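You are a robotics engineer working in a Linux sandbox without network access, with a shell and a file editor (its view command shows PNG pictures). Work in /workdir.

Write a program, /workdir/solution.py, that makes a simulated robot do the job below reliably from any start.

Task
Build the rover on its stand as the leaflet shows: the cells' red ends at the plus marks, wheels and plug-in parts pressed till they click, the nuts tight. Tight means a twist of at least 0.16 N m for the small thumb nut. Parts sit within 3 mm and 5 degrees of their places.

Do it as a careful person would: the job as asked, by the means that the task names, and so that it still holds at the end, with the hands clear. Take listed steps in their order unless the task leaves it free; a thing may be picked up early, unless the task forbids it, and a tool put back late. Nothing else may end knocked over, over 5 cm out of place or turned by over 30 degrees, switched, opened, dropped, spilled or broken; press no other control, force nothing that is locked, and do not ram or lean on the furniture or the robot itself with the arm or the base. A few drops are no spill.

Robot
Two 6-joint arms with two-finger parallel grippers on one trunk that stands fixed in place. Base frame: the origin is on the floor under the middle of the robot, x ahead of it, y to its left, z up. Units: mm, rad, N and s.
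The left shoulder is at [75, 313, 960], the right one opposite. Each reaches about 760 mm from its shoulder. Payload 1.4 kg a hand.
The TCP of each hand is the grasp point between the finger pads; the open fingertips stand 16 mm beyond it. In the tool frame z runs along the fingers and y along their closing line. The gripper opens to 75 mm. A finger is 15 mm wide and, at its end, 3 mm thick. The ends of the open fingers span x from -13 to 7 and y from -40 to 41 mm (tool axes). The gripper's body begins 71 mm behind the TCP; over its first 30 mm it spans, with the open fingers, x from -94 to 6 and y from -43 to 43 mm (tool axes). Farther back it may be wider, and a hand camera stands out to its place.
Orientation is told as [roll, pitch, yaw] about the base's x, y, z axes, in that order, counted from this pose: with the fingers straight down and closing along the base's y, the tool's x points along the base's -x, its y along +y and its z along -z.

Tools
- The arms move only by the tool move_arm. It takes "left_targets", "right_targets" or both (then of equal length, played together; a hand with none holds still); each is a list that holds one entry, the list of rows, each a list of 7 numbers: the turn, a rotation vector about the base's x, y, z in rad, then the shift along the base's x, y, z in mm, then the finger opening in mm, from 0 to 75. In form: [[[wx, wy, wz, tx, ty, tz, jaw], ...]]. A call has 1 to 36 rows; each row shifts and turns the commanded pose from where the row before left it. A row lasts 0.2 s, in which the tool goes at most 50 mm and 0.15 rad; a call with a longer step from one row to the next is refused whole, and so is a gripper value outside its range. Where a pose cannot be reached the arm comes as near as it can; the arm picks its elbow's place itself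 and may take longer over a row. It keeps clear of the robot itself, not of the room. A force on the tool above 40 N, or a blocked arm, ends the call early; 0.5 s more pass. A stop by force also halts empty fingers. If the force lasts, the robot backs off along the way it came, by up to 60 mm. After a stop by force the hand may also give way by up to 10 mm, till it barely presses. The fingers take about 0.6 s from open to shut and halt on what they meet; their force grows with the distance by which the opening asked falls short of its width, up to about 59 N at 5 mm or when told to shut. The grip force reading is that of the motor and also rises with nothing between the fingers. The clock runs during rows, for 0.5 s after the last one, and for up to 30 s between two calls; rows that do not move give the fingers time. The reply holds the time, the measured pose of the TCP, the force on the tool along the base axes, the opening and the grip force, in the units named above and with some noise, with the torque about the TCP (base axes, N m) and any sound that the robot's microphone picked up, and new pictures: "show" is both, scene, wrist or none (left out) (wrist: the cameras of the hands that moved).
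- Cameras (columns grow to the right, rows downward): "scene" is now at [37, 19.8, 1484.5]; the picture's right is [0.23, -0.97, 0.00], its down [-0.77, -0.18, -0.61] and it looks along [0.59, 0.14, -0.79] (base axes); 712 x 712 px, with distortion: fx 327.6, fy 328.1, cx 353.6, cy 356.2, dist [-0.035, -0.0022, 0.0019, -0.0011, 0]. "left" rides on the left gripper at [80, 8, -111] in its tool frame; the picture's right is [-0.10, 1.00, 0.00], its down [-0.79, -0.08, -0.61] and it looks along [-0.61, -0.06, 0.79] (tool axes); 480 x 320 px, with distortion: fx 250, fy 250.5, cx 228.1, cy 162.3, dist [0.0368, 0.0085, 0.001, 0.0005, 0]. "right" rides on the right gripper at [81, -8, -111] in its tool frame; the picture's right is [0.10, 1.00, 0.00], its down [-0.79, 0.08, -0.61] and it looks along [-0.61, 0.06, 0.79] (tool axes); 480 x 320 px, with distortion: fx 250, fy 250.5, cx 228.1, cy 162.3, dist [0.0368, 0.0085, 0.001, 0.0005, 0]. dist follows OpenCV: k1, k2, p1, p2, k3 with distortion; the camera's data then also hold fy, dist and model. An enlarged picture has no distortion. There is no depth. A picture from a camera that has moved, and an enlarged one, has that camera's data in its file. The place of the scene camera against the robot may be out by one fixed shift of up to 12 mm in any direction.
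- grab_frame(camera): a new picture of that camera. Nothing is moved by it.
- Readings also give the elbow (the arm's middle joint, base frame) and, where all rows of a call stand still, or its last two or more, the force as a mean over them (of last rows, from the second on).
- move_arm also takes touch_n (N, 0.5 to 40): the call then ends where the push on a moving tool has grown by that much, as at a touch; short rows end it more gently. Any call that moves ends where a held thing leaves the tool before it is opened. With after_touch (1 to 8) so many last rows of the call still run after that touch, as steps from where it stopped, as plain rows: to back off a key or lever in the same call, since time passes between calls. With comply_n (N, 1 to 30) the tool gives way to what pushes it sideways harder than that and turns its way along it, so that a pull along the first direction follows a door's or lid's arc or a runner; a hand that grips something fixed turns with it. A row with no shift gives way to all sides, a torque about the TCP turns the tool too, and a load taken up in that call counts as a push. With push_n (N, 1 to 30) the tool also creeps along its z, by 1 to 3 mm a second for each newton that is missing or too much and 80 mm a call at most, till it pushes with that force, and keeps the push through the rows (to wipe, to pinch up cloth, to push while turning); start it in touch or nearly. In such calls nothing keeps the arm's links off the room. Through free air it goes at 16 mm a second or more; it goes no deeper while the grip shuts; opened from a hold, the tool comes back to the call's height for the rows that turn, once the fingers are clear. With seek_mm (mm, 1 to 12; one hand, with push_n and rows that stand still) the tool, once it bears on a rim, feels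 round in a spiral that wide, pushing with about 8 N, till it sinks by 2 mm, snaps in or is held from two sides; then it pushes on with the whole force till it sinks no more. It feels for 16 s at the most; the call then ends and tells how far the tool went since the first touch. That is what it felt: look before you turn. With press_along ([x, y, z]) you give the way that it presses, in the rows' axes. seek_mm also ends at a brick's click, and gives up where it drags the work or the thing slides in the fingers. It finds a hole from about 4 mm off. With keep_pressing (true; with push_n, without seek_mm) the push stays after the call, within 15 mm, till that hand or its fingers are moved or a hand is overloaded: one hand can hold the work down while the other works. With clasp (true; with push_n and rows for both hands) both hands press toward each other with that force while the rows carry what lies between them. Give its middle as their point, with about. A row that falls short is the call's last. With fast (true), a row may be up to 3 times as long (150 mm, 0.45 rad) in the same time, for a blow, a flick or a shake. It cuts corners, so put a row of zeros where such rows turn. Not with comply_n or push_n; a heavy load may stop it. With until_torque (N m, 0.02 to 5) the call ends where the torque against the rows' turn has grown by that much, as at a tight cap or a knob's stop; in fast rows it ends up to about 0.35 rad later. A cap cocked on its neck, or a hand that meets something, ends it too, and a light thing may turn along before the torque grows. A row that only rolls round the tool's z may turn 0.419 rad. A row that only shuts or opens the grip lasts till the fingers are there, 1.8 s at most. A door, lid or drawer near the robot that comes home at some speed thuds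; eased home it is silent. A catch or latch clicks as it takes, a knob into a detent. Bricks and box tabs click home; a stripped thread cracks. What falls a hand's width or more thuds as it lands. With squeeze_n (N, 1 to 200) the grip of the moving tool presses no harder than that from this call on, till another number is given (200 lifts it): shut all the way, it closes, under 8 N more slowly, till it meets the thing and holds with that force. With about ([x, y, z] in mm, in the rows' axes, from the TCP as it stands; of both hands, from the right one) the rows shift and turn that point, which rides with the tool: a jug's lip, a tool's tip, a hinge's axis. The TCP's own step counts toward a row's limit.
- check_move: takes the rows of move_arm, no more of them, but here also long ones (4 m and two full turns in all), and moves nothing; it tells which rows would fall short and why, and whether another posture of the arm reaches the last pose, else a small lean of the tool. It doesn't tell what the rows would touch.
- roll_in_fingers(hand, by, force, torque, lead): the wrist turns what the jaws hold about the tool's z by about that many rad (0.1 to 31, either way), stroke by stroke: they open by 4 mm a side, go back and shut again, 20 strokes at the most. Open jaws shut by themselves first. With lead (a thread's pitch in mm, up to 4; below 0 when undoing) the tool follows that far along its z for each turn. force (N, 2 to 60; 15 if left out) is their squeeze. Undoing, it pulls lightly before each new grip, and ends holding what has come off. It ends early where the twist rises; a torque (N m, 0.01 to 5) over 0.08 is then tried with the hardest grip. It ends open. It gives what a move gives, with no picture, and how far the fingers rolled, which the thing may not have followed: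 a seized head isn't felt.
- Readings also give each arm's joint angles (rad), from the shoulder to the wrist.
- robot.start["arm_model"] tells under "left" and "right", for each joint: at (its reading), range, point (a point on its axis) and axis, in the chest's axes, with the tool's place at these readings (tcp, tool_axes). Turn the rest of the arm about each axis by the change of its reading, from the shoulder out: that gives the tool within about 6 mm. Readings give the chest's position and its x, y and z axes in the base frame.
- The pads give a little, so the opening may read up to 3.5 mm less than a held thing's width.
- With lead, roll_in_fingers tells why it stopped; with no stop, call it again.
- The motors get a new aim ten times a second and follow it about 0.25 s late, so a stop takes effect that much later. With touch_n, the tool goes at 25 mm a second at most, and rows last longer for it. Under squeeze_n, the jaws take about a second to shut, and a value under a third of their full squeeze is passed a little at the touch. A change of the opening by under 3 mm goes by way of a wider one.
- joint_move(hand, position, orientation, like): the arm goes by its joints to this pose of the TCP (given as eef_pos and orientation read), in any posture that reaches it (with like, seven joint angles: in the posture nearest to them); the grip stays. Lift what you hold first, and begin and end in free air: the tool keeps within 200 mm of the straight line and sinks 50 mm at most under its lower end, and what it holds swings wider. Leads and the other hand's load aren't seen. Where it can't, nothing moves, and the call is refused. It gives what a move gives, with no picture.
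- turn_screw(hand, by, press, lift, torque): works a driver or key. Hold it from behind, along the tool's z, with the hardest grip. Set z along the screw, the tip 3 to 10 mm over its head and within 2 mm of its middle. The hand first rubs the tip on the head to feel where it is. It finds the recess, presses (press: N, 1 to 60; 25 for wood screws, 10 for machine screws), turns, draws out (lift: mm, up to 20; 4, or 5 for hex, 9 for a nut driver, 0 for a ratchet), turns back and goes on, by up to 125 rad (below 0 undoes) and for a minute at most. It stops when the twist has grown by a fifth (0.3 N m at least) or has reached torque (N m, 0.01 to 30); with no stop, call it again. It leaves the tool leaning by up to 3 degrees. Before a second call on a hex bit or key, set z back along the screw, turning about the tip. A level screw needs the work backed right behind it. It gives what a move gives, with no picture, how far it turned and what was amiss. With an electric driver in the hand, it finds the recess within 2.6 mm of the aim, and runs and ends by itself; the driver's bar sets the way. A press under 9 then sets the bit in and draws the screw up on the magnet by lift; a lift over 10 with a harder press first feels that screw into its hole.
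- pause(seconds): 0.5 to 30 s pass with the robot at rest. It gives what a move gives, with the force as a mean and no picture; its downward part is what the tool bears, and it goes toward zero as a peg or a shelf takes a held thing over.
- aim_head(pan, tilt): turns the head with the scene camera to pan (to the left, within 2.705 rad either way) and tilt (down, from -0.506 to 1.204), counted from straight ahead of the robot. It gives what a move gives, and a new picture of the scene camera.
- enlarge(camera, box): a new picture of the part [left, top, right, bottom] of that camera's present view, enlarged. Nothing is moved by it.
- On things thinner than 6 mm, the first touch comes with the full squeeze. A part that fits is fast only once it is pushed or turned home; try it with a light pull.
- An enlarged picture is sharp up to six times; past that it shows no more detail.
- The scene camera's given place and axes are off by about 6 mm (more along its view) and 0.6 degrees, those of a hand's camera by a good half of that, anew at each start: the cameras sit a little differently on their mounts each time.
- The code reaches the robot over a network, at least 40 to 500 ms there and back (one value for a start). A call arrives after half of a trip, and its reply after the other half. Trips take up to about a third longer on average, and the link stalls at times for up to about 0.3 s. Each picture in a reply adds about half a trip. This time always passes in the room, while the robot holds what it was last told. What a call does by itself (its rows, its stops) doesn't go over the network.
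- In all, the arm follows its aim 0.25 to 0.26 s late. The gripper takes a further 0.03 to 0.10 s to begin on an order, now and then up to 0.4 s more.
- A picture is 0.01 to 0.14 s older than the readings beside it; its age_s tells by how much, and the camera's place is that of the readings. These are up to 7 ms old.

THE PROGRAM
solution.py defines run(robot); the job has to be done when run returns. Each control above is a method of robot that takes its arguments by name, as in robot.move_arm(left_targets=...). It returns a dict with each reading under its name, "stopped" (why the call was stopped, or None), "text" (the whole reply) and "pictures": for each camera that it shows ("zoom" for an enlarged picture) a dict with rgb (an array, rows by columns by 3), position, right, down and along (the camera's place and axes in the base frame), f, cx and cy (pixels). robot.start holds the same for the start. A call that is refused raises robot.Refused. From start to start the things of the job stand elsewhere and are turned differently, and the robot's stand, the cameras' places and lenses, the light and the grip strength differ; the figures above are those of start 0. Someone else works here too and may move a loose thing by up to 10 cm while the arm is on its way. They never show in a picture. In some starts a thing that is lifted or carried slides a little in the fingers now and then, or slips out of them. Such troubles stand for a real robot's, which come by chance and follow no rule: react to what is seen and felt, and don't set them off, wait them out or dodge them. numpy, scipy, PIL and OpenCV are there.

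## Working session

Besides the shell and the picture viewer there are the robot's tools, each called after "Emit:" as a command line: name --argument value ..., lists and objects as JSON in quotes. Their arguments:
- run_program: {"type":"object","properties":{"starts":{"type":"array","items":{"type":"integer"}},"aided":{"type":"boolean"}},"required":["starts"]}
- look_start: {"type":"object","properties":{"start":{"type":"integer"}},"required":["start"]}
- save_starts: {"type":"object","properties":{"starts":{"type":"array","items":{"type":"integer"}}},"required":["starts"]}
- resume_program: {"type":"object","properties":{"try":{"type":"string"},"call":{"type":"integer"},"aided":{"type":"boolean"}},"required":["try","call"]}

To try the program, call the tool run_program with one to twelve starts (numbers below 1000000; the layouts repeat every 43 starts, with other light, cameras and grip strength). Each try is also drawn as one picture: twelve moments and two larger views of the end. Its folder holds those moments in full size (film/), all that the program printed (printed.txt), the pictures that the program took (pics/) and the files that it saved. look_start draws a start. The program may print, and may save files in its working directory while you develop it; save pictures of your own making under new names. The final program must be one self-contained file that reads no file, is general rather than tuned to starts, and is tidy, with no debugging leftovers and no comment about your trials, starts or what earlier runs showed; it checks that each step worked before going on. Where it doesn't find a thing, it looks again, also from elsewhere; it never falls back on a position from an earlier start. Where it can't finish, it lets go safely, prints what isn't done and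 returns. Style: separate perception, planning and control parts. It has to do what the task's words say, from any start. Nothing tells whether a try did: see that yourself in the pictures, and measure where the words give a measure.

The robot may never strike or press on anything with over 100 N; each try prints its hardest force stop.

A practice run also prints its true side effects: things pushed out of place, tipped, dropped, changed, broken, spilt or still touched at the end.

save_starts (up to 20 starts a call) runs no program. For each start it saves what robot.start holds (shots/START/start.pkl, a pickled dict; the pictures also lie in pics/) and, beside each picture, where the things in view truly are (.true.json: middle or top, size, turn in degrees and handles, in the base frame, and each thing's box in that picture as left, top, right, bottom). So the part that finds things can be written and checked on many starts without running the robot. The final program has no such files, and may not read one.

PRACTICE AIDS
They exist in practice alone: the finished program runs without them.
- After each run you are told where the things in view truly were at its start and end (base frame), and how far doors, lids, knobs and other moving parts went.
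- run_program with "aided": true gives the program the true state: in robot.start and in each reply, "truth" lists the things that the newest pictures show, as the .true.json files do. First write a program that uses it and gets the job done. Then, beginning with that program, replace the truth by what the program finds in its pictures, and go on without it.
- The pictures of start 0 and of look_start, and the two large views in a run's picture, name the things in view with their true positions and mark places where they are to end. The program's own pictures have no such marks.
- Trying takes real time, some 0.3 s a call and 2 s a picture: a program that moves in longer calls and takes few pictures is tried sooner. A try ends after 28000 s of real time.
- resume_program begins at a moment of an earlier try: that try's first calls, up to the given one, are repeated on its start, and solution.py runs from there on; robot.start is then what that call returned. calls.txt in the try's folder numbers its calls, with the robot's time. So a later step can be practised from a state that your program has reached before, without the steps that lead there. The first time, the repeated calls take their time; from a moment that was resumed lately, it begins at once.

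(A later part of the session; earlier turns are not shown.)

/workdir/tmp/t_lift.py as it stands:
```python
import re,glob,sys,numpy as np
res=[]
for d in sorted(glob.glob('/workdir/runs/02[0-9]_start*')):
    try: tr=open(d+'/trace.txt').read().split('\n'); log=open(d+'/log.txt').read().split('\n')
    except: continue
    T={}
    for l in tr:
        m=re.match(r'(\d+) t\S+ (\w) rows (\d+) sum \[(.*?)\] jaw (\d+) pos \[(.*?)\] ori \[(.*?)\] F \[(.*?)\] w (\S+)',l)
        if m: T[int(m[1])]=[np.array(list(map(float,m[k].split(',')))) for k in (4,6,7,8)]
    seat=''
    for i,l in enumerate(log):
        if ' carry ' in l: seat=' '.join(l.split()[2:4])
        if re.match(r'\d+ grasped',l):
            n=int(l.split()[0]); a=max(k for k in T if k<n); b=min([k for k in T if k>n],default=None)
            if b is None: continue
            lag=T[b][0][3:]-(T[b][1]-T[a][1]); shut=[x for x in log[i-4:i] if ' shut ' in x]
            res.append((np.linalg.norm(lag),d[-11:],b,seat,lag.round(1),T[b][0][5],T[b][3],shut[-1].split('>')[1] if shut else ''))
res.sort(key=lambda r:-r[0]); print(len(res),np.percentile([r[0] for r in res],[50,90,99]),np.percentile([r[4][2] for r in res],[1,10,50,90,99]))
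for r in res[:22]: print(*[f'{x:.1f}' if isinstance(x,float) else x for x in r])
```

View /workdir/tmp/ov.png

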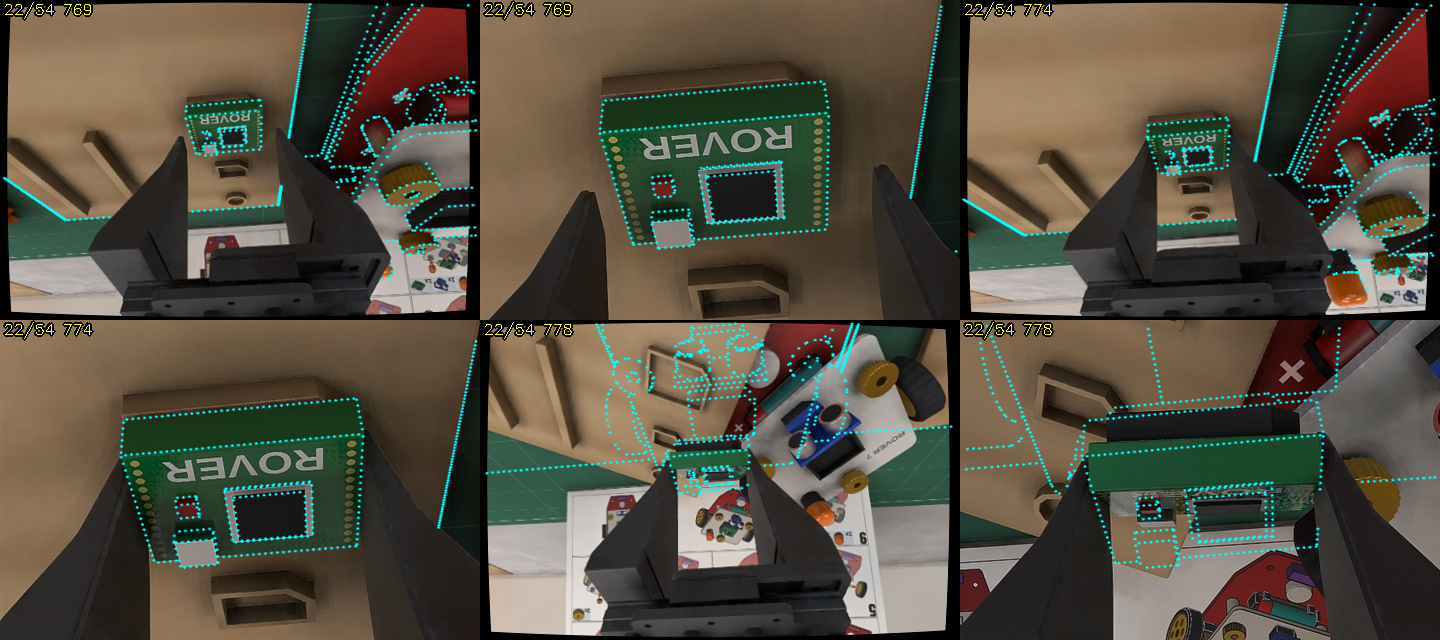

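```bash
cd /workdir; cat >> tmp/t_lift.py <<'EOF'
import collections
K=collections.defaultdict(list)
for r in res:
    k=[w for w in ('cell','line','caster','motor','wheel','spacer','deck','nut','beacon','distance','control') if w in r[3]][0]; K[k].append(r)
for k,v in K.items(): print(k,len(v),'Fz',np.sort([r[6][2] for r in v])[:6],'median',np.median([r[6][2] for r in v]),'rise',np.sort([r[5]-r[4][2] for r in v]).round()[:6])
EOF
python3 tmp/t_lift.py | tail -11; for f in runs/02[12]_start*/log.txt; do awk '/ carry /{s=$3} / shut /{if(s=="control"||s=="distance"||s=="beacon"||s=="line") print s,$3,$4,$(NF-8)}' $f; done | sort | awk '{a[$1]=a[$1]" "$2"/"$4} END{for(k in a) print k,a[k]}' | tr -d '>'
```

```text
motor 58 Fz [-3.6 -3.6 -3.5 -3.5 -3.5 -3.4] median -2.0 rise [-246.   16.   17.   18.   18.   18.]
control 24 Fz [-7.3 -4.3 -2.3 -1.9 -1.8 -1.7] median -1.25 rise [ 1.  5. 12. 18. 19. 22.]
beacon 21 Fz [-1.9 -1.7 -1.6 -1.5 -1.3 -1.3] median -0.9 rise [20. 21. 21. 21. 22. 22.]
deck 22 Fz [-2.2 -2.  -2.  -1.9 -1.8 -1.7] median -1.25 rise [11. 13. 14. 15. 15. 15.]
caster 28 Fz [-2.5 -1.9 -1.8 -1.8 -1.5 -1.4] median -1.0 rise [17. 18. 18. 19. 19. 19.]
nut 72 Fz [-1.9 -1.7 -1.6 -1.6 -1.6 -1.6] median -0.9 rise [15. 17. 17. 17. 17. 17.]
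spacer 89 Fz [-2.1 -2.  -1.9 -1.8 -1.6 -1.6] median -0.7 rise [17. 17. 17. 17. 18. 18.]
distance 21 Fz [-1.5 -1.5 -1.3 -1.3 -1.3 -1.2] median -0.7 rise [21. 21. 21. 22. 22. 22.]
cell 49 Fz [-3.1 -2.8 -2.8 -2.7 -2.6 -2.4] median -1.6 rise [24. 24. 24. 24. 24. 25.]
wheel 46 Fz [-2.6 -2.5 -2.3 -1.9 -1.9 -1.8] median -1.2 rise [25. 26. 26. 26. 26. 26.]
line 31 Fz [-2.2 -1.9 -1.8 -1.7 -1.7 -1.3] median -0.9 rise [18. 18. 19. 20. 20. 20.]
line  12.70/0.5 12.70/0.7 12.80/-0.5 12.90/0.1 12.90/0.2 12.90/1.5 12.90/-0.4 13.00/0.7 13.00/-0.6 13.00/-1.2 13.10/-0.0 13.10/0.3 13.10/-0.1 13.10/-0.4 13.10/0.7 13.20/-0.1 13.20/-0.9 13.20/-0.2 13.20/-0.3 13.20/-0.3 13.40/0.2 13.40/0.2 13.40/-0.1 13.50/-1.1 13.50/0.9 13.50/-0.2 19.50/9.2 44.60/0.3 44.70/0.6 44.90/0.9 45.10/-0.3 45.10/0.6 line/not
distance  13.30/-1.3 42.60/-0.5 42.70/-0.2 42.70/-0.5 42.70/-1.0 42.90/-0.3 43.00/-0.8 43.00/-0.8 43.00/0.2 43.10/-0.6 43.10/-0.6 43.10/-0.9 43.10/0.5 43.10/1.3 43.20/-0.1 43.20/-0.3 43.20/1.3 43.30/-0.3 43.30/-1.8 43.30/1.4 43.40/-0.6
control  33.00/0.5 33.10/-0.4 33.10/-0.8 33.10/0.0 33.10/0.6 33.20/-0.3 33.30/-0.6 33.60/0.5 34.30/-0.6 34.40/-1.3 34.60/-0.6 42.80/-1.0 42.80/-1.1 42.90/-0.0 43.00/-0.9 43.20/-0.2 43.20/-0.5 43.20/-0.6 43.20/-1.4 44.50/0.1 44.50/1.2 44.60/0.7 44.60/0.7 44.70/0.1
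beacon  18.00/0.1 18.50/-0.2 18.60/-0.7 18.70/0.4 18.80/-0.2 18.90/-0.4 19.00/-0.1 19.00/0.8 19.10/-0.5 19.20/0.3 19.20/0.6 19.60/0.5 20.40/-0.2 20.50/0.4 20.50/0.6 20.60/-0.5 20.60/-0.7 20.70/0.3 20.80/-0.2 20.80/-0.8 20.80/0.4
```

```bash
cd /workdir; for f in runs/02[12]_start*/log.txt; do awk -v f=${f:5:11} '/ carry /{s=$3; c=$0} / down /{d=$0} / shut /{if(s=="control") {split(c,a,"[()]"); split(d,e,"|"); split($0,g,"[|>]"); print $3,f,"tilt",a[2],"down",e[2],"shut",g[2]}}' $f; done | sort
```

```text
33.00 021_start13 tilt 15, 0, 67, 0.31 down  0.9 0.1 1.6> shut  -0.3 0.5 -0.4
33.10 021_start10 tilt 15, 0, 67, 0.31 down  -0.8 -0.1 -0.0> shut  0.4 -0.4 -0.4
33.10 021_start12 tilt 22, 0, 74, 0.29 down  -0.4 0.1 0.3> shut  -0.4 -0.8 -0.5
33.10 021_start3/ tilt 7, 0, 44, 0.32 down  0.2 -0.5 -1.4> shut  -0.8 0.6 1.2
33.10 022_start18 tilt 29, 0, 81, 0.27 down  0.1 0.9 1.8> shut  0.4 0.0 -0.9
33.20 021_start12 tilt 0, 0, 52, 0.22 down  -1.9 -0.1 -3.3> shut  -0.4 -0.3 -1.1
33.30 021_start6/ tilt 22, 0, 74, 0.28 down  0.0 0.5 1.5> shut  -0.8 -0.6 -1.1
33.60 022_start7/ tilt 30, 0, 81, 0.26 down  -0.6 0.1 0.9> shut  -0.1 0.5 0.0
34.30 021_start9/ tilt 22, 0, 74, 0.29 down  -0.4 0.0 -1.0> shut  -0.7 -0.6 -1.9
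34.40 022_start2/ tilt 15, 0, 37, 0.31 down  0.1 -0.8 -0.2> shut  0.3 -1.3 -1.2
34.60 022_start15 tilt 7, 0, 60, 0.32 down  -1.3 0.7 -1.4> shut  0.0 -0.6 0.1
42.80 022_start44 tilt 7, 0, 44, 0.32 down  -0.9 -0.2 0.1> shut  -1.1 -1.0 -0.8
42.80 022_start7/ tilt 29, 0, 22, 0.29 down  0.8 -0.2 -1.8> shut  0.6 -1.1 -1.7
42.90 021_start6/ tilt 14, 0, 37, 0.32 down  1.1 1.2 0.7> shut  -0.1 -0.0 -0.7
43.00 021_start4/ tilt 11, 1, 41, 0.32 down  -0.9 0.6 -0.9> shut  0.8 -0.9 0.2
43.20 021_start5/ tilt 15, 0, 37, 0.32 down  0.6 1.2 0.7> shut  0.4 -1.4 1.0
43.20 022_start16 tilt 15, 0, 37, 0.32 down  -1.2 -0.5 0.1> shut  -1.2 -0.6 -1.9
43.20 022_start47 tilt 11, 1, 41, 0.32 down  -1.6 1.3 -0.8> shut  0.1 -0.5 0.5
43.20 022_start8/ tilt 15, 0, 37, 0.32 down  1.1 1.6 1.3> shut  -2.2 -0.2 -1.7
44.50 022_start17 tilt 0, 0, 52, 0.32 down  0.9 -0.0 -0.3> shut  0.5 0.1 -1.2
44.50 022_start54 tilt 14, 0, 37, 0.32 down  0.3 1.1 0.4> shut  -1.8 1.2 -3.1
44.60 021_start0/ tilt 45, 0, 7, 0.14 down  0.2 0.5 0.7> shut  -0.0 0.7 -1.3
44.60 021_start11 tilt 15, 0, 37, 0.32 down  -0.6 1.1 2.0> shut  -0.2 0.7 -0.6
44.70 021_start14 tilt 15, 0, 37, 0.32 down  0.9 0.4 0.6> shut  0.0 0.1 -0.4
```

```bash
cd /workdir; grep " carry rear spacer\|locate spacer" runs/022_start43/log.txt | cut -c1-170 | head -24; grep " carry .* spacer" runs/021_start0/log.txt | cut -c1-170
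```

```text
348 carry rear spacer left cost 16.5 w12 +12 +12 (2, 2, 52, 0.32) (2, -2, 52, 0.32) from [406. 361. 747.] -> [412.  11. 747.]
354 locate spacer <0.0 0.5 0.2 | 0.4 -0.1 0.2> True [0.85 0.84 0.79 0.55] 191
357 locate spacer <-0.0 -0.0 0.0 | 0.0 0.0 0.1> True [0.87] 202
374 carry rear spacer left cost 11.7 w12 +8 +14 (37, 2, 89, 0.21) (52, 0, 0, 0.31) from [412.  11. 747.]
380 locate spacer <0.3 -0.4 0.0 | 1.1 -1.1 -0.6> True [0.84] 167
380 carry rear spacer left cost 15.1 w12 +5 +14 (30, 2, 83, 0.25) (59, 0, -7, 0.3) from [414.  10. 747.]
385 locate spacer <-0.1 0.1 0.4 | -0.1 -0.0 -0.3> True [0.82] 152
385 carry rear spacer right cost 16.3 w28 +12 +12 (2, 0, 49, 0.32) (2, 0, 54, 0.32) from [413.  10. 747.] -> [412.  11. 747.]
391 locate spacer <-0.2 0.2 0.0 | 0.3 -1.3 -0.2> True [0.84] 156
394 locate spacer <0.1 -0.2 1.8 | 0.1 0.3 -0.2> True [0.82] 172
411 carry rear spacer left cost 11.7 w12 +8 +14 (37, 2, 89, 0.22) (52, 0, 0, 0.3) from [412.  11. 747.]
417 locate spacer <0.3 -0.4 0.9 | -2.5 -1.3 -0.4> True [0.88] 166
417 carry rear spacer left cost 14.2 w12 +8 +14 (30, 2, 83, 0.25) (59, 0, -7, 0.3) from [410.   9. 747.]
422 locate spacer <-0.1 0.1 0.4 | 0.1 -0.0 -0.4> True [0.86] 150
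422 carry rear spacer right cost 16.3 w28 +12 +12 (2, 0, 54, 0.32) (2, 0, 54, 0.32) from [410.   9. 747.] -> [412.  11. 747.]
428 locate spacer <-0.1 0.1 0.1 | 0.3 -1.5 0.0> True [0.90] 157
431 locate spacer <0.0 -0.0 -0.3 | 0.9 0.8 -0.1> True [0.78] 134
447 carry rear spacer left cost 11.7 w12 +8 +14 (37, 2, 89, 0.22) (52, 0, 0, 0.3) from [412.  11. 747.]
453 locate spacer <0.5 -0.6 -0.2 | 1.4 -0.3 -0.9> True [0.88] 171
453 carry rear spacer left cost 16.3 w28 +12 +12 (2, 0, 50, 0.32) (2, 0, 50, 0.32) from [414.  10. 747.] -> [412.  11. 747.]
458 locate spacer <-0.1 0.1 0.2 | 1.0 -1.0 -0.2> True [0.83] 156
461 locate spacer <0.1 -0.1 0.1 | -0.1 -0.1 0.1> True [0.84] 140
475 carry rear spacer left cost 11.7 w12 +8 +14 (37, 2, 89, 0.22) (52, 0, 0, 0.3) from [412.  11. 747.]
480 locate spacer <0.2 -0.2 -0.5 | -2.3 1.4 -0.8> True [0.86] 171
352 carry rear spacer left cost 16.7 w12 +12 +12 (2, 2, 52, 0.32) (2, -2, 52, 0.32) from [391. 354. 756.] -> [401.   5. 756.]
377 carry rear spacer left cost 11.9 w12 +8 +8 (37, 2, 89, 0.21) (52, 0, 0, 0.32) from [401.   5. 756.]
414 carry left spacer left cost 0.3 w12 +12 +8 (22, 0, 74, 0.2) (22, 0, 74, 0.24) from [539. 316. 774.]
444 carry right spacer left cost 0.8 w12 +12 +8 (29, 0, 81, 0.15) (30, 0, 81, 0.11) from [617. 316. 774.]
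```

```bash
cd /workdir; awk '/carry right spacer/{f=1} /=== deck/{f=0} f' runs/022_start15/log.txt | grep -v "  look " | cut -c1-170 | head -70
```

```text
400 carry right spacer left cost 6.2 w12 +12 +8 (37, 0, 14, 0.26) (37, 0, 14, 0.27) from [657. 153. 755.]
405 locate spacer <-0.8 0.2 -0.0 | -2.6 0.8 1.3> True [0.96 0.99] 269
408 locate spacer <0.0 0.1 -0.0 | -0.5 2.9 -0.1> True [0.98] 238
411 down <-0.0 -0.1 -0.1 | 0.6 0.3 1.7>
414 shut 12.00 12 <-0.2 -0.4 0.2 | 1.9 0.0 -0.7> <0.0 -0.1 0.1 | 1.3 -0.1 -0.9>
416 grasped <0.3 0.5 -0.0 | 0.1 -0.4 0.1> 0.93 167
420 hold <0.0 0.0 -0.0 | 0.1 -0.0 -0.0> 0.87 169
423 hold <-0.1 -0.2 0.0 | -0.0 0.1 -0.0> 0.78 171
426 ready <0.1 -0.1 0.0 | -0.4 0.5 0.2>
427 probe 0.80 <-0.2 -0.3 0.1 | 1.7 -1.0 40.7> 39.50
428 felt <-0.4 -0.4 0.2 | 2.9 -1.1 40.2>
428 !! The spacer has not gone in.
433 hold <0.1 0.0 -0.1 | 0.0 -0.1 0.0> 0.85 169
436 hold <-0.1 -0.1 0.1 | -0.0 0.1 -0.0> 0.79 172
437 ready <-0.0 0.0 0.1 | 0.5 -0.0 0.2>
438 probe 0.80 <-0.4 -0.5 -0.1 | 1.7 -2.1 36.3> 39.50
439 felt <-0.6 -0.1 -0.2 | 1.5 -1.6 40.7>
439 !! The spacer has not gone in.
444 hold <0.1 0.0 -0.1 | 0.0 -0.0 0.0> 0.79 172
447 hold <-0.1 -0.1 0.1 | -0.0 0.0 0.0> 0.76 173
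448 ready <-0.1 0.0 -0.1 | -0.3 0.0 0.4>
449 probe 0.80 <-0.4 -0.4 -0.2 | 0.1 -1.7 40.4> 39.50
450 felt <-0.5 -0.8 -0.1 | 2.9 -0.7 39.1>
450 !! The spacer has not gone in.
455 hold <0.0 0.2 -0.0 | 0.0 -0.1 0.0> 0.83 167
458 hold <-0.1 -0.1 0.0 | -0.0 0.1 -0.0> 0.81 173
460 ready <0.2 0.1 0.1 | 0.5 -0.2 -0.3>
461 probe 0.80 <-0.5 -0.3 -0.1 | 0.4 -2.3 36.0> 39.50
462 felt <-0.3 0.5 -0.5 | -2.6 -1.7 32.9>
465 hold <0.1 -0.0 -0.1 | -0.0 -0.0 0.0> 0.82 127
465 seen <-3.2 -1.8 -0.6 | 4.7 -14.2 14.7>
466 felt <-1.3 -0.8 0.0 | 1.9 -4.1 1.7>
469 hold <-0.1 0.1 0.1 | -0.1 0.0 -0.0> 0.85 72
469 seen <-0.6 -0.7 -0.3 | 2.2 -3.8 1.1>
473 left <0.1 -0.5 -0.0 | -0.2 -0.5 -0.1> 0.61 190
473 === right spacer OK t 594 cpu 46 real 897
473 carry deck right cost 0.1 w43 +12 +14 (15, 0, 37, 0.32) (14, 0, 37, 0.32) from [ 529. -383.  763.]
479 locate deck <0.1 0.0 0.0 | -0.3 0.3 0.4> True [0.98] 624
482 locate deck <-0.2 0.1 -0.1 | 0.3 -0.1 0.0> True [0.97] 728
483 down <0.2 -0.1 0.0 | 0.1 -0.6 0.5>
484 shut 42.90 43.20 <0.1 -0.1 0.1 | 0.2 -0.0 0.4> <-0.1 0.0 0.1 | 0.1 0.5 -0.1>
486 grasped <-0.1 0.0 0.1 | 0.4 0.2 -0.2> 0.94 716
490 hold <-0.0 -0.0 -0.0 | -0.0 -0.0 -0.0> 0.89 850
493 hold <0.0 -0.0 0.0 | 0.0 -0.0 -0.0> 0.86 853
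495 ready <0.0 -0.1 -0.1 | -0.3 0.6 -0.0>
496 probe 1.87 <-0.1 0.2 -0.0 | -0.2 -0.5 4.1> 11.50
499 hold <-0.0 0.0 -0.0 | -0.0 -0.0 0.0> 0.93 845
499 seen <0.3 -0.1 0.2 | 0.2 -0.0 -0.2>
503 left <0.1 -0.1 0.0 | 0.6 -0.4 -0.7> 0.98 586
```

```bash
cd /workdir; ls; wc -l src/*.py; ls runs | tail -15; cat dev/use.sh; cat dev/ed.py
```

```text
dev
pics
runs
shots
solution.py
src
start0
tmp
   155 src/a_geometry.py
   230 src/b_models.py
   335 src/c_vision.py
   452 src/d_bench.py
   289 src/e_arm.py
   204 src/f_eyes.py
   497 src/g_plan.py
   491 src/h_work.py
  2653 total
021_start5
021_start6
021_start9
022_start15
022_start16
022_start17
022_start18
022_start19
022_start2
022_start43
022_start44
022_start47
022_start54
022_start7
022_start8
#!/bin/bash
# usage: use.sh 'python expression in s giving the steps' [real seconds]
cat > /workdir/solution.py <<EOT
import os; os.environ['OMP_NUM_THREADS']=os.environ['OPENBLAS_NUM_THREADS']='1'
import sys; sys.path[:0]=['/workdir/dev','/workdir/src']
import rig
def run(robot):
    s=int(os.getcwd().split('start')[-1].split('/')[0].split('_')[0])
    rig.drive(robot,$1,${2:-1e9})
EOT
B,C,D,E,F,G,H=[f'/workdir/src/{n}.py' for n in('b_models','c_vision','d_bench','e_arm','f_eyes','g_plan','h_work')]
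def sub(f,a,b,n=1):
    s=open(f).read(); assert s.count(a)>=1,(f,a)
    if n==1: assert s.count(a)==1,(f,a,s.count(a))
    open(f,'w').write(s.replace(a,b))
def cut(f,a,b,new=''):
    s=open(f).read(); i=s.index(a); j=s.index(b,i); open(f,'w').write(s[:i]+new+s[j:])
```

```bash
cd /workdir; cat src/h_work.py
```

```text
from g_plan import *


# ======================================================================
# Control: taking, placing, pressing and screwing
# ======================================================================

class Hands:
    """Carries out the planner's moves, one arm at a time, and checks each by sight, feel or sound."""

    SQUEEZE, TRIES = 40, 4
    NUT_REST, PITCH = 5.2, 0.8

    def __init__(self, eyes, planner):
        self.eyes, self.planner, self.bench, self.busy = eyes, planner, eyes.bench, None

    def use(self, arm):
        """Give the bench to one arm, or to none."""
        if self.busy not in (None, arm):
            self.travel(self.busy, parking(self.busy))
        self.busy = arm

    def travel(self, arm, joints):
        arm.move(route(arm, joints, Terrain(self.bench, [arm.load])))

    def hover(self, arm, tool, rise):
        self.travel(arm, arm.calibration.joints(above(arm, tool, Terrain(self.bench, [arm.load]), rise)))

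    def withdraw(self, arm):
        """Draw the hand up till it stands clear."""
        out = shifted(arm.pose, 20 * (way_out if arm.load is None else way_up)(arm.pose))
        arm.follow(arm.line(out, 5) + arm.line(above(arm, out, Terrain(self.bench, [arm.load]), 0), 15, out))

    def calibrate(self, arm):
        """Learn where the camera sits on the hand and how the joints err."""
        self.use(arm)
        doubt = spread(0.35, 3)
        for joints, opening in self.planner.practice_postures(arm):
            arm.jaw = opening
            arm.follow(route(arm, joints, Terrain(self.bench)), rest=1)
            if opening > 40:
                doubt = self.eyes.find_mount(arm, doubt)
            self.eyes.look(arm)

    def check_reach(self, arm, tool, way):
        """Shun a pose if the robot's own body may be in the way there or on the way in."""
        tool = shifted(tool, -4 * X)
        if not arm.can_reach([shifted(tool, way + 25 * Z), shifted(tool, way), tool]):
            arm.shunned.append((tool, 8.0))
            raise Trouble("the robot's body is in the way")

    def visit(self, carry):
        """Bring the open hand over the part that it is to take, and see how that lies."""
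        arm, tool = carry.arm, carry.start @ carry.grasp
        self.use(arm)
        self.check_reach(arm, tool, 25 * way_out(tool))
        self.check_reach(arm, carry.goal @ carry.grasp, (carry.part.kind.depth + 6) * carry.entry)
        carry.part.pose, arm.jaw = carry.start, carry.opening
        self.hover(arm, shifted(tool, 25 * way_out(tool)), 10)
        self.eyes.locate(arm, carry.part)

    def straddle(self, arm, part, grasp, see):
        """Lower the open fingers round a part; see is the way to look at it from close by."""
        tool = part.pose @ grasp
        out = way_out(tool)
        rise = 4 + np.max((apply(part.pose, part.shape.points) - apply(tool, 16 * Z)) @ out)
        arm.go(shifted(tool, rise * out), 8)
        see(arm, part)
        if not is_near(part.pose @ grasp, tool, 8, 15):
            raise Trouble(f"the {part.kind.name} has been moved")
        tool = part.pose @ grasp
        arm.settle(shifted(tool, rise * out), out, 1.5)
        arm.go(tool, 4, free=False)
        note("down", difference(arm.pose, tool))
        if not is_near(arm.pose, tool, 5.5, 3):
            arm.shunned.append((tool, 1.0))
            raise Trouble(f"the fingers do not get round the {part.kind.name}")
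        arm.take_stock()
        arm.settle(tool, 0 * out, 1.4, 2)

    def take(self, carry):
        arm, part = carry.arm, carry.part
        self.straddle(arm, part, carry.grasp, self.eyes.locate)
        before = arm.pose
        arm.grip(0, self.SQUEEZE, rest=2)
        note("shut", arm.width, carry.width, difference(arm.pose, part.pose @ carry.grasp), difference(arm.pose, before))
        if not -3.5 < arm.width - carry.width < 2.5:
            arm.shunned.append((before, 1.0))
            arm.grip(carry.opening, rest=1)
            part.rough = True
            raise Trouble(f"the fingers have not shut on the {part.kind.name} as they should")
        closing = arm.pose[:3, 1]
        part.pose = shifted(part.pose, closing * (closing @ (arm.pose @ inverse(carry.grasp) - part.pose)[:3, 3]))
        self.eyes.see_grasped(arm, part)
        if carry.engaged:
            carry.goal = turned_like(part.kind, carry.goal, part.pose)
        else:
            self.withdraw(arm)

    def check_load(self, arm):
        if not self.eyes.see_load(arm):
            raise Trouble(f"the {arm.name} hand's camera does not make out the {arm.load.kind.name} or the bench")

    def deliver(self, carry):
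        """Bring the held part into its seat; if it is not bound there or does not go in, rest it on the bench."""
        arm = carry.arm
        if carry.seat:
            if any(self.try_seat(carry, attempt) for attempt in range(self.TRIES)):
                return self.release(carry)
            arm.shunned.append((carry.goal @ carry.grasp, 1.5))
        if (carry.seat or not self.planner.adjust(carry)) and not self.planner.set_down(carry):
            raise Trouble(f"no place is found for the {carry.part.kind.name}")
        self.hover(arm, carry.tool(10), 5)
        self.eyes.see_load(arm)
        arm.go(carry.tool(5), 6)
        arm.settle(carry.tool(5), Z, 2)
        arm.go(carry.tool(-3), 2, rest=1, free=False)
        self.release(carry)

    def approach(self, carry):
        """Bring the held part before its seat; tell whether it still sits in the fingers as planned."""
        arm, kind, hold = carry.arm, carry.part.kind, carry.arm.hold
        if not self.planner.adjust(carry):
            return False
        if kind is NUT:
            self.planner.first_turn(carry)
        self.hover(arm, carry.tool(kind.depth + 6), 5)
        self.check_load(arm)
        if not is_near(arm.hold, hold, 3, 4):
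            return False
        arm.go(carry.tool(kind.depth + 4), 6)
        self.check_load(arm)
        arm.settle(carry.tool(kind.depth + 3), carry.entry, 0.7)
        note("ready", difference(arm.pose, carry.tool(kind.depth + 3)))
        return True

    def try_seat(self, carry, attempt):
        """Tell whether the held part has gone into its seat; if not, it is drawn back."""
        arm, kind, entered = carry.arm, carry.part.kind, carry.engaged
        if not (entered or self.approach(carry)):
            return False
        arm.sounds, carry.engaged = [], True
        if kind is NUT:
            if self.start_nut(carry, 2 + 0.6 * attempt):
                return True
        elif entered or self.enter(carry, 3.5 + 0.7 * attempt):
            if self.press_home(carry) if kind.push else self.slide_home(carry):
                return True
        if carry.way_left() < (8 if kind is NUT else kind.depth - 2) and self.is_fast(carry):
            self.press(carry, kind.push + 2)
            return True
        print(f"The {kind.name} has not gone in.")
        arm.go(carry.tool(kind.depth + 6), 4)
        carry.engaged = False
        self.withdraw(arm)
        return False

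    def is_fast(self, carry):
        """Tell whether the part stands up to a short pull; a longer one would lift the chassis off its stand."""
        arm, way = carry.arm, max(carry.way_left(), 0)
        for pull in (7, 15) if way > 1.5 else (7,):
            arm.go(carry.tool(way + pull), 2, rest=1, free=False)
            if self.eyes.look(arm).sure and carry.way_left() > way + 2:
                return False
        note("FAST", way, carry.way_left())
        return True

    def lean(self, carry, way):
        """Bring the part to some way short of its goal and let it bear lightly on whatever stops it."""
        arm, force = carry.arm, carry.gentle_force()
        arm.move(arm.line(carry.tool(way), 2) + [carry.bearing(way, force * k / 3) for k in (1, 2, 3)], rest=1, free=False)
        note("probe", force, difference(arm.pose, carry.tool(0)), carry.part.kind.depth)

    def feel(self, carry, way, radius):
        """Rub the part round in a spiral while it bears lightly on whatever stops it; the aim allows for where it has strayed."""
        force, twist, middle = carry.gentle_force(), 0.015 * (carry.part.kind is DECK), np.clip(-0.7 * carry.aside(), -2, 2)
        spiral = [carry.bearing(way, force, middle + radius * (k + 4) / 28 * np.array([np.cos(k * np.pi / 4), np.sin(k * np.pi / 4)]),
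                                twist * np.sin(k / 2)) for k in range(25)]
        carry.arm.move(spiral + [carry.bearing(way, force, middle), carry.bearing(way, force)], rest=1, free=False)
        note("felt", difference(carry.arm.pose, carry.tool(0)))

    def enter(self, carry, radius):
        """Find the mouth of the seat; tell whether the part is in it, unless the seat is too shallow to tell."""
        depth = carry.part.kind.depth
        self.lean(carry, depth - 2)
        if carry.way_left() > depth - 4.5:
            self.feel(carry, depth - 2, radius)
        return carry.way_left() < depth - 4.5 or depth < 8 and carry.part.kind.push > 0

    def slide_home(self, carry):
        """Lower a part that needs no push; tell whether it is home or, being a spacer, will drop the rest of the way."""
        arm = carry.arm
        drop, aside = (10, 5.5) if carry.part.kind is SPACER else (0, 2.5)
        arm.go(carry.tool(-3), 3, rest=1, free=False)
        for again in (True, False):
            self.eyes.see_load(arm)
            note("seen", difference(arm.pose @ arm.hold, carry.goal))
            if is_near(arm.pose @ arm.hold, shifted(carry.goal, np.clip(carry.way_left(), 0, drop) * carry.entry), aside, 3.5):
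                return True
            if again:
                self.feel(carry, -2, 2)
                arm.go(carry.tool(-2), 3, free=False)
        return False

    def press(self, carry, force):
        """Push the part straight toward its seat with some force; tell whether it has clicked."""
        arm, way = carry.arm, max(carry.way_left(), 0)
        rising = [carry.bearing(way * (1 - share), force * share) for share in np.linspace(0.2, 1, 9)]
        arm.follow(rising + rising[-1:] * 3 + [carry.bearing(0, force * share) for share in (0.6, 0.3, 0.1, 0)], free=False)
        note("pushed", force, difference(arm.pose, carry.tool(0)))
        return [s for s in arm.sounds if s in ("snap", "pop")][-1:] == ["snap"]

    def press_home(self, carry):
        """Press ever harder till the part clicks; if it is all but home, the fingertips may be what holds it up."""
        rises = [1.5, 2.0] if carry.entry[2] > 0.9 else []
        for more in (0, 4, 8, 11):
            if more and rises and carry.way_left() < 4:
                self.grip_higher(carry, rises.pop())
            elif more:
                self.feel(carry, carry.way_left() - 2, 3.5)
            if self.press(carry, carry.part.kind.push + more):
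                return True
        return False

    def grip_higher(self, carry, rise):
        """Shift the fingers up on a part that stands in its seat."""
        arm, before = carry.arm, carry.arm.pose
        arm.load, hold = None, arm.hold
        arm.grip(carry.release, rest=1)
        arm.settle(shifted(before, (rise + 0.4) * Z), 0 * Z, 0.8, 3)
        arm.grip(0, self.SQUEEZE, rest=2)
        arm.load, arm.hold = carry.part, inverse(shifted(before, Z * (arm.pose - before)[2, 3])) @ before @ hold
        note("regrip", difference(arm.pose, before), arm.width)

    def start_nut(self, carry, radius):
        """Set the nut on its post and give it a first turn."""
        arm, way, angle = carry.arm, self.NUT_REST - 1, carry.turn
        self.lean(carry, way)
        self.feel(carry, way, radius)
        turns = np.linspace(0, -angle, int(angle / 0.14) + 2)[1:]
        arm.move([carry.bearing(way, carry.gentle_force(), spin=a) for a in turns] + [carry.bearing(way, 0, spin=-angle)], free=False)
        carry.goal = nudged(carry.goal, np.r_[-angle * Z, 0 * Z])
        self.eyes.see_load(arm)
        note("seen", difference(arm.pose @ arm.hold, carry.goal))
        return is_near(spun_like(NUT, arm.pose @ arm.hold, carry.goal), shifted(carry.goal, (self.NUT_REST - 0.6) * Z), 2.2, 6)

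    def release(self, carry):
        arm, part = carry.arm, carry.part
        screwed = part.kind is NUT and carry.seat is not None
        part.pose, part.seat, part.level, arm.load = shifted(carry.goal, screwed * self.NUT_REST * Z), carry.seat, True, None
        arm.sounds = []
        arm.grip(carry.release, rest=1)
        self.withdraw(arm)
        seen = self.eyes.see_left(arm, part)
        if part.seat and part.kind is WHEEL and not seen:
            self.level_wheel(carry)
        if "pop" in arm.sounds or not (seen or screwed or part.seat and part.kind.push):
            part.seat, part.rough = None, True
            raise Trouble(f"the {part.kind.name} has not stayed where it was put")

    def level_wheel(self, carry):
        """Draw a mounted wheel gently outward, so that its motor drops back if it has ridden up in its bay."""
        arm = carry.arm
        arm.go(shifted(carry.tool(0), 30 * Z), 8)
        arm.settle(shifted(carry.tool(0), 30 * Z), Z, 1.5)
        arm.go(carry.tool(0), 4, free=False)
        arm.grip(0, 15, rest=2)
        arm.move([carry.bearing(0, -force) for force in (1, 2, 3, 3, 2, 1, 0)], rest=1, free=False)
        arm.grip(carry.release, rest=1)
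        self.withdraw(arm)
        note("levelled", self.eyes.see_left(arm, carry.part))

    def put_back(self, carry):
        """Rest whatever the fingers hold, by feel alone, where it was taken."""
        arm, tool = carry.arm, carry.start @ carry.grasp
        try:
            self.withdraw(arm)
            self.hover(arm, tool, 30)
        except (Trouble, Slip):
            tool = shifted(arm.pose, (self.bench.level - arm.pose[2, 3]) * Z)
        arm.load = None
        arm.follow(arm.line(shifted(tool, -5 * Z), 4), free=False, touch_n=5)
        arm.grip(arm.width + 10, rest=1)

    def recover(self, carry):
        """Leave the busy hand empty and clear of the bench; a part that may have entered its seat is let go there."""
        arm = self.busy
        if arm is None:
            return
        if arm.load is not None and carry.engaged:
            arm.load.pose, arm.load.rough, arm.load = shifted(carry.goal, max(carry.way_left(), 0) * carry.entry), True, None
            arm.grip(carry.release, rest=1)
        elif arm.load is not None:
            part, arm.load = arm.load, None
            arm.grip(0, self.SQUEEZE, rest=3)
            if arm.width > 3:
                arm.load, arm.held_width = part, arm.width
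                self.put_back(carry)
            self.bench.lose(part)
        elif arm.jaw == 0 and arm.width > 1:
            arm.grip(arm.width + 9, rest=1)
        if Terrain(self.bench).headroom(apply(arm.pose, carried_points(arm))) < 15:
            self.withdraw(arm)

    def tighten(self, nut):
        """Turn a nut down, stroke by stroke, till it twice stands up to a firm twist."""
        stroke = self.planner.stroke(nut)
        arm, turned, stops = stroke.arm, 0.0, 0
        note("stroke", arm.name, stroke.cost, np.degrees(stroke.angle), np.degrees(np.arccos(-stroke.tool(0, 0)[2, 2])))
        self.use(arm)
        nut.pose, arm.jaw = shifted(stroke.start, stroke.height(nut) * Z), stroke.OPENING
        self.hover(arm, stroke.tool(0, 25), 0)
        self.eyes.see_nut(arm, nut)
        self.straddle(arm, nut, stroke.grasp, self.eyes.see_nut)
        nearly_down = stroke.height(nut) < 2.5
        for count in itertools.count(1):
            firm = nearly_down or stops > 0 or stroke.height(nut) < 0.4 or turned > 18 * np.pi
            push = 0 if stroke.height(nut) < 3.5 else 1.5 if turned < 4 * np.pi else 4
            angle, stopped = self.turn_nut(stroke, nut, firm, push)
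            turned, stops = turned + angle, stops + 1 if stopped else 0
            if stops == 3 or turned > 24 * np.pi:
                break
            if count % 4 == 0:
                self.eyes.see_nut(arm, nut)
            arm.settle(stroke.tool(0, stroke.height(nut)), 0 * Z, 2.5, 2)
        self.withdraw(arm)
        self.eyes.see_nut(arm, nut)
        if stops < 3 or stroke.height(nut) > 1.8:
            arm.shunned.append((stroke.tool(0, 0), 1.5))
            raise Trouble("the nut has not come down tight")

    def turn_nut(self, stroke, nut, firm, push):
        """One stroke there and back; returns the angle turned and whether the twist has stopped it."""
        arm, height = stroke.arm, stroke.height(nut)
        angle, pace, squeeze, torque = (min(stroke.angle, 1.2), 0.04, 45, 0.3) if firm else (stroke.angle, 0.14, 20, 0.2)
        lower = max(height - self.PITCH * angle / (2 * np.pi), 0)
        path = stroke.path((0, angle), (height, lower), pace, push) + [arm.calibration.joints(stroke.tool(angle, lower))]
        arm.jaw = 0
        stopped = not arm.follow(path, pause=1, free=False, squeeze_n=squeeze, until_torque=torque)
        reached = -difference(arm.pose, stroke.tool(0, height))[2]
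        note("turned", firm, arm.width, np.degrees(reached), difference(arm.pose, stroke.tool(reached, lower)), stroke.drift)
        if arm.width < 15:
            self.withdraw(arm)
            arm.grip(stroke.OPENING, rest=1)
            if not self.eyes.see_nut(arm, nut):
                self.bench.lose(nut)
            raise Trouble("the fingers have lost the nut")
        if stopped and "torque" not in arm.halt:
            arm.shunned.append((stroke.tool(reached, 0), 1.5))
            raise Trouble(f"the hand was stopped at the nut: {arm.halt}")
        if not stopped and not firm:
            stroke.drift[:2] += 0.4 * difference(arm.pose, stroke.tool(reached, lower))[3:5]
        nut.pose, arm.jaw = shifted(stroke.start, (height if stopped else lower) * Z), stroke.OPENING
        arm.move(stroke.path((reached, 0), (stroke.height(nut),) * 2, 0.14), pause=1, squeeze_n=200)
        return reached, stopped


# ======================================================================
# The job
# ======================================================================

class Builder:
    """Goes through the leaflet's steps, and tries again when one has not worked."""

    ATTEMPTS = 18

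    def __init__(self, robot):
        self.arms = [Arm(robot, "left"), Arm(robot, "right")]
        for arm in self.arms:
            arm.follow(arm.sweep(parking(arm)))
        self.eyes = Eyes(robot)
        self.bench = self.eyes.bench
        self.planner = Planner(self.bench, self.arms)
        self.hands = Hands(self.eyes, self.planner)
        self.mishaps = (Trouble, Slip, robot.Refused, np.linalg.LinAlgError)
        self.carry = None

    def prepare(self):
        for arm in reversed(self.arms):
            self.hands.calibrate(arm)
        self.scan(self.bench.chassis.pose[:3, 3] + 100 * X)

    def look_down_on(self, place):
        """Bring a hand's camera over a place; returns its arm, or None if neither gets there."""
        lookout = self.planner.lookout(place)
        if lookout is not None:
            arm, tool = lookout
            self.hands.use(arm)
            arm.jaw = WIDEST_JAW
            with contextlib.suppress(Trouble):
                self.hands.travel(arm, arm.calibration.joints(tool))
                return arm
        return None

    def scan(self, near, kind=None):
        """Look over the bench with the hands' cameras till it lacks no part, or none of one kind."""
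        for place in self.planner.scan_places(near):
            if not any(kind in (None, k) for k in self.bench.lacking()):
                return
            arm = self.look_down_on(place)
            if arm is not None:
                self.eyes.scan(arm)

    def find(self, kind):
        """Look for the parts of some kind that have got lost; one at least has to be known."""
        if kind not in self.bench.lacking():
            return
        near = self.carry.part.middle if self.carry else self.bench.chassis.pose[:3, 3]
        self.bench.suspects = []
        self.hands.use(None)
        self.eyes.review()
        self.scan(near, kind)
        for part in sorted(self.bench.suspects, key=lambda p: -p.merit):
            if part.kind is kind and not self.bench.loose(kind):
                self.bench.parts.append(part)
                with contextlib.suppress(Trouble):
                    self.inspect(part)
        if not self.bench.loose(kind):
            self.bench.refuted = []
            raise Trouble(f"the {kind.name} is nowhere to be seen")

    def inspect(self, part):
        """Look at a loose part from near, as if for the first time."""
        part.rough, arm = True, self.look_down_on(part.middle)
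        if arm is None:
            self.bench.lose(part)
        else:
            self.eyes.locate(arm, part)

    def reconsider(self, seat):
        """Look again at the loose parts that belong in a seat or seem to lie in its way."""
        place = (self.bench.chassis.pose @ seat.pose)[:3, 3]
        for part in list(self.bench.parts):
            if part.seat is None and (part.kind is seat.kind or part.rough and length(part.middle - place) < 120):
                self.inspect(part)

    def bring(self, seat):
        """Carry a part to a seat, or one stage nearer to it."""
        self.find(seat.kind)
        try:
            carry = self.carry = self.planner.next_carry(seat)
        except Trouble:
            self.reconsider(seat)
            raise
        note("carry", seat.name, carry)
        self.hands.visit(carry)
        way = self.planner.way_in(carry.part, seat)
        carry.engaged = carry.seat is not None and np.isfinite(way)
        if not seat.kind.push and way < (np.inf if seat.kind is NUT else 2):
            carry.part.seat = seat
        elif self.planner.confirm(carry):
            self.hands.take(carry)
            self.hands.deliver(carry)

    def mount(self, seat):
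        """Tell whether a step has been done."""
        for _ in range(self.ATTEMPTS):
            try:
                if self.bench.mounted(seat) is None:
                    self.bring(seat)
                if self.bench.mounted(seat) is not None:
                    if seat.kind is NUT:
                        self.hands.tighten(self.bench.mounted(seat))
                    return True
            except self.mishaps as mishap:
                print(f"{seat.name}: {mishap}")
                if self.carry:
                    self.carry.shun(0.5)
                with contextlib.suppress(*self.mishaps):
                    self.hands.recover(self.carry)
        return False

    def stand_clear(self):
        for _ in range(3):
            with contextlib.suppress(*self.mishaps):
                self.hands.recover(self.carry)
                return self.hands.use(None)
            self.hands.withdraw(self.hands.busy)


def run(robot):
    left = list(STEPS)
    try:
        builder = Builder(robot)
        builder.prepare()
        while left and builder.mount(left[0]):
            left.pop(0)
        builder.stand_clear()
    except Trouble as trouble:
        print(f"Stopped: {trouble}.")
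    print("Not done: " + ", ".join(seat.name for seat in left) + "." if left else "The rover is built.")
```

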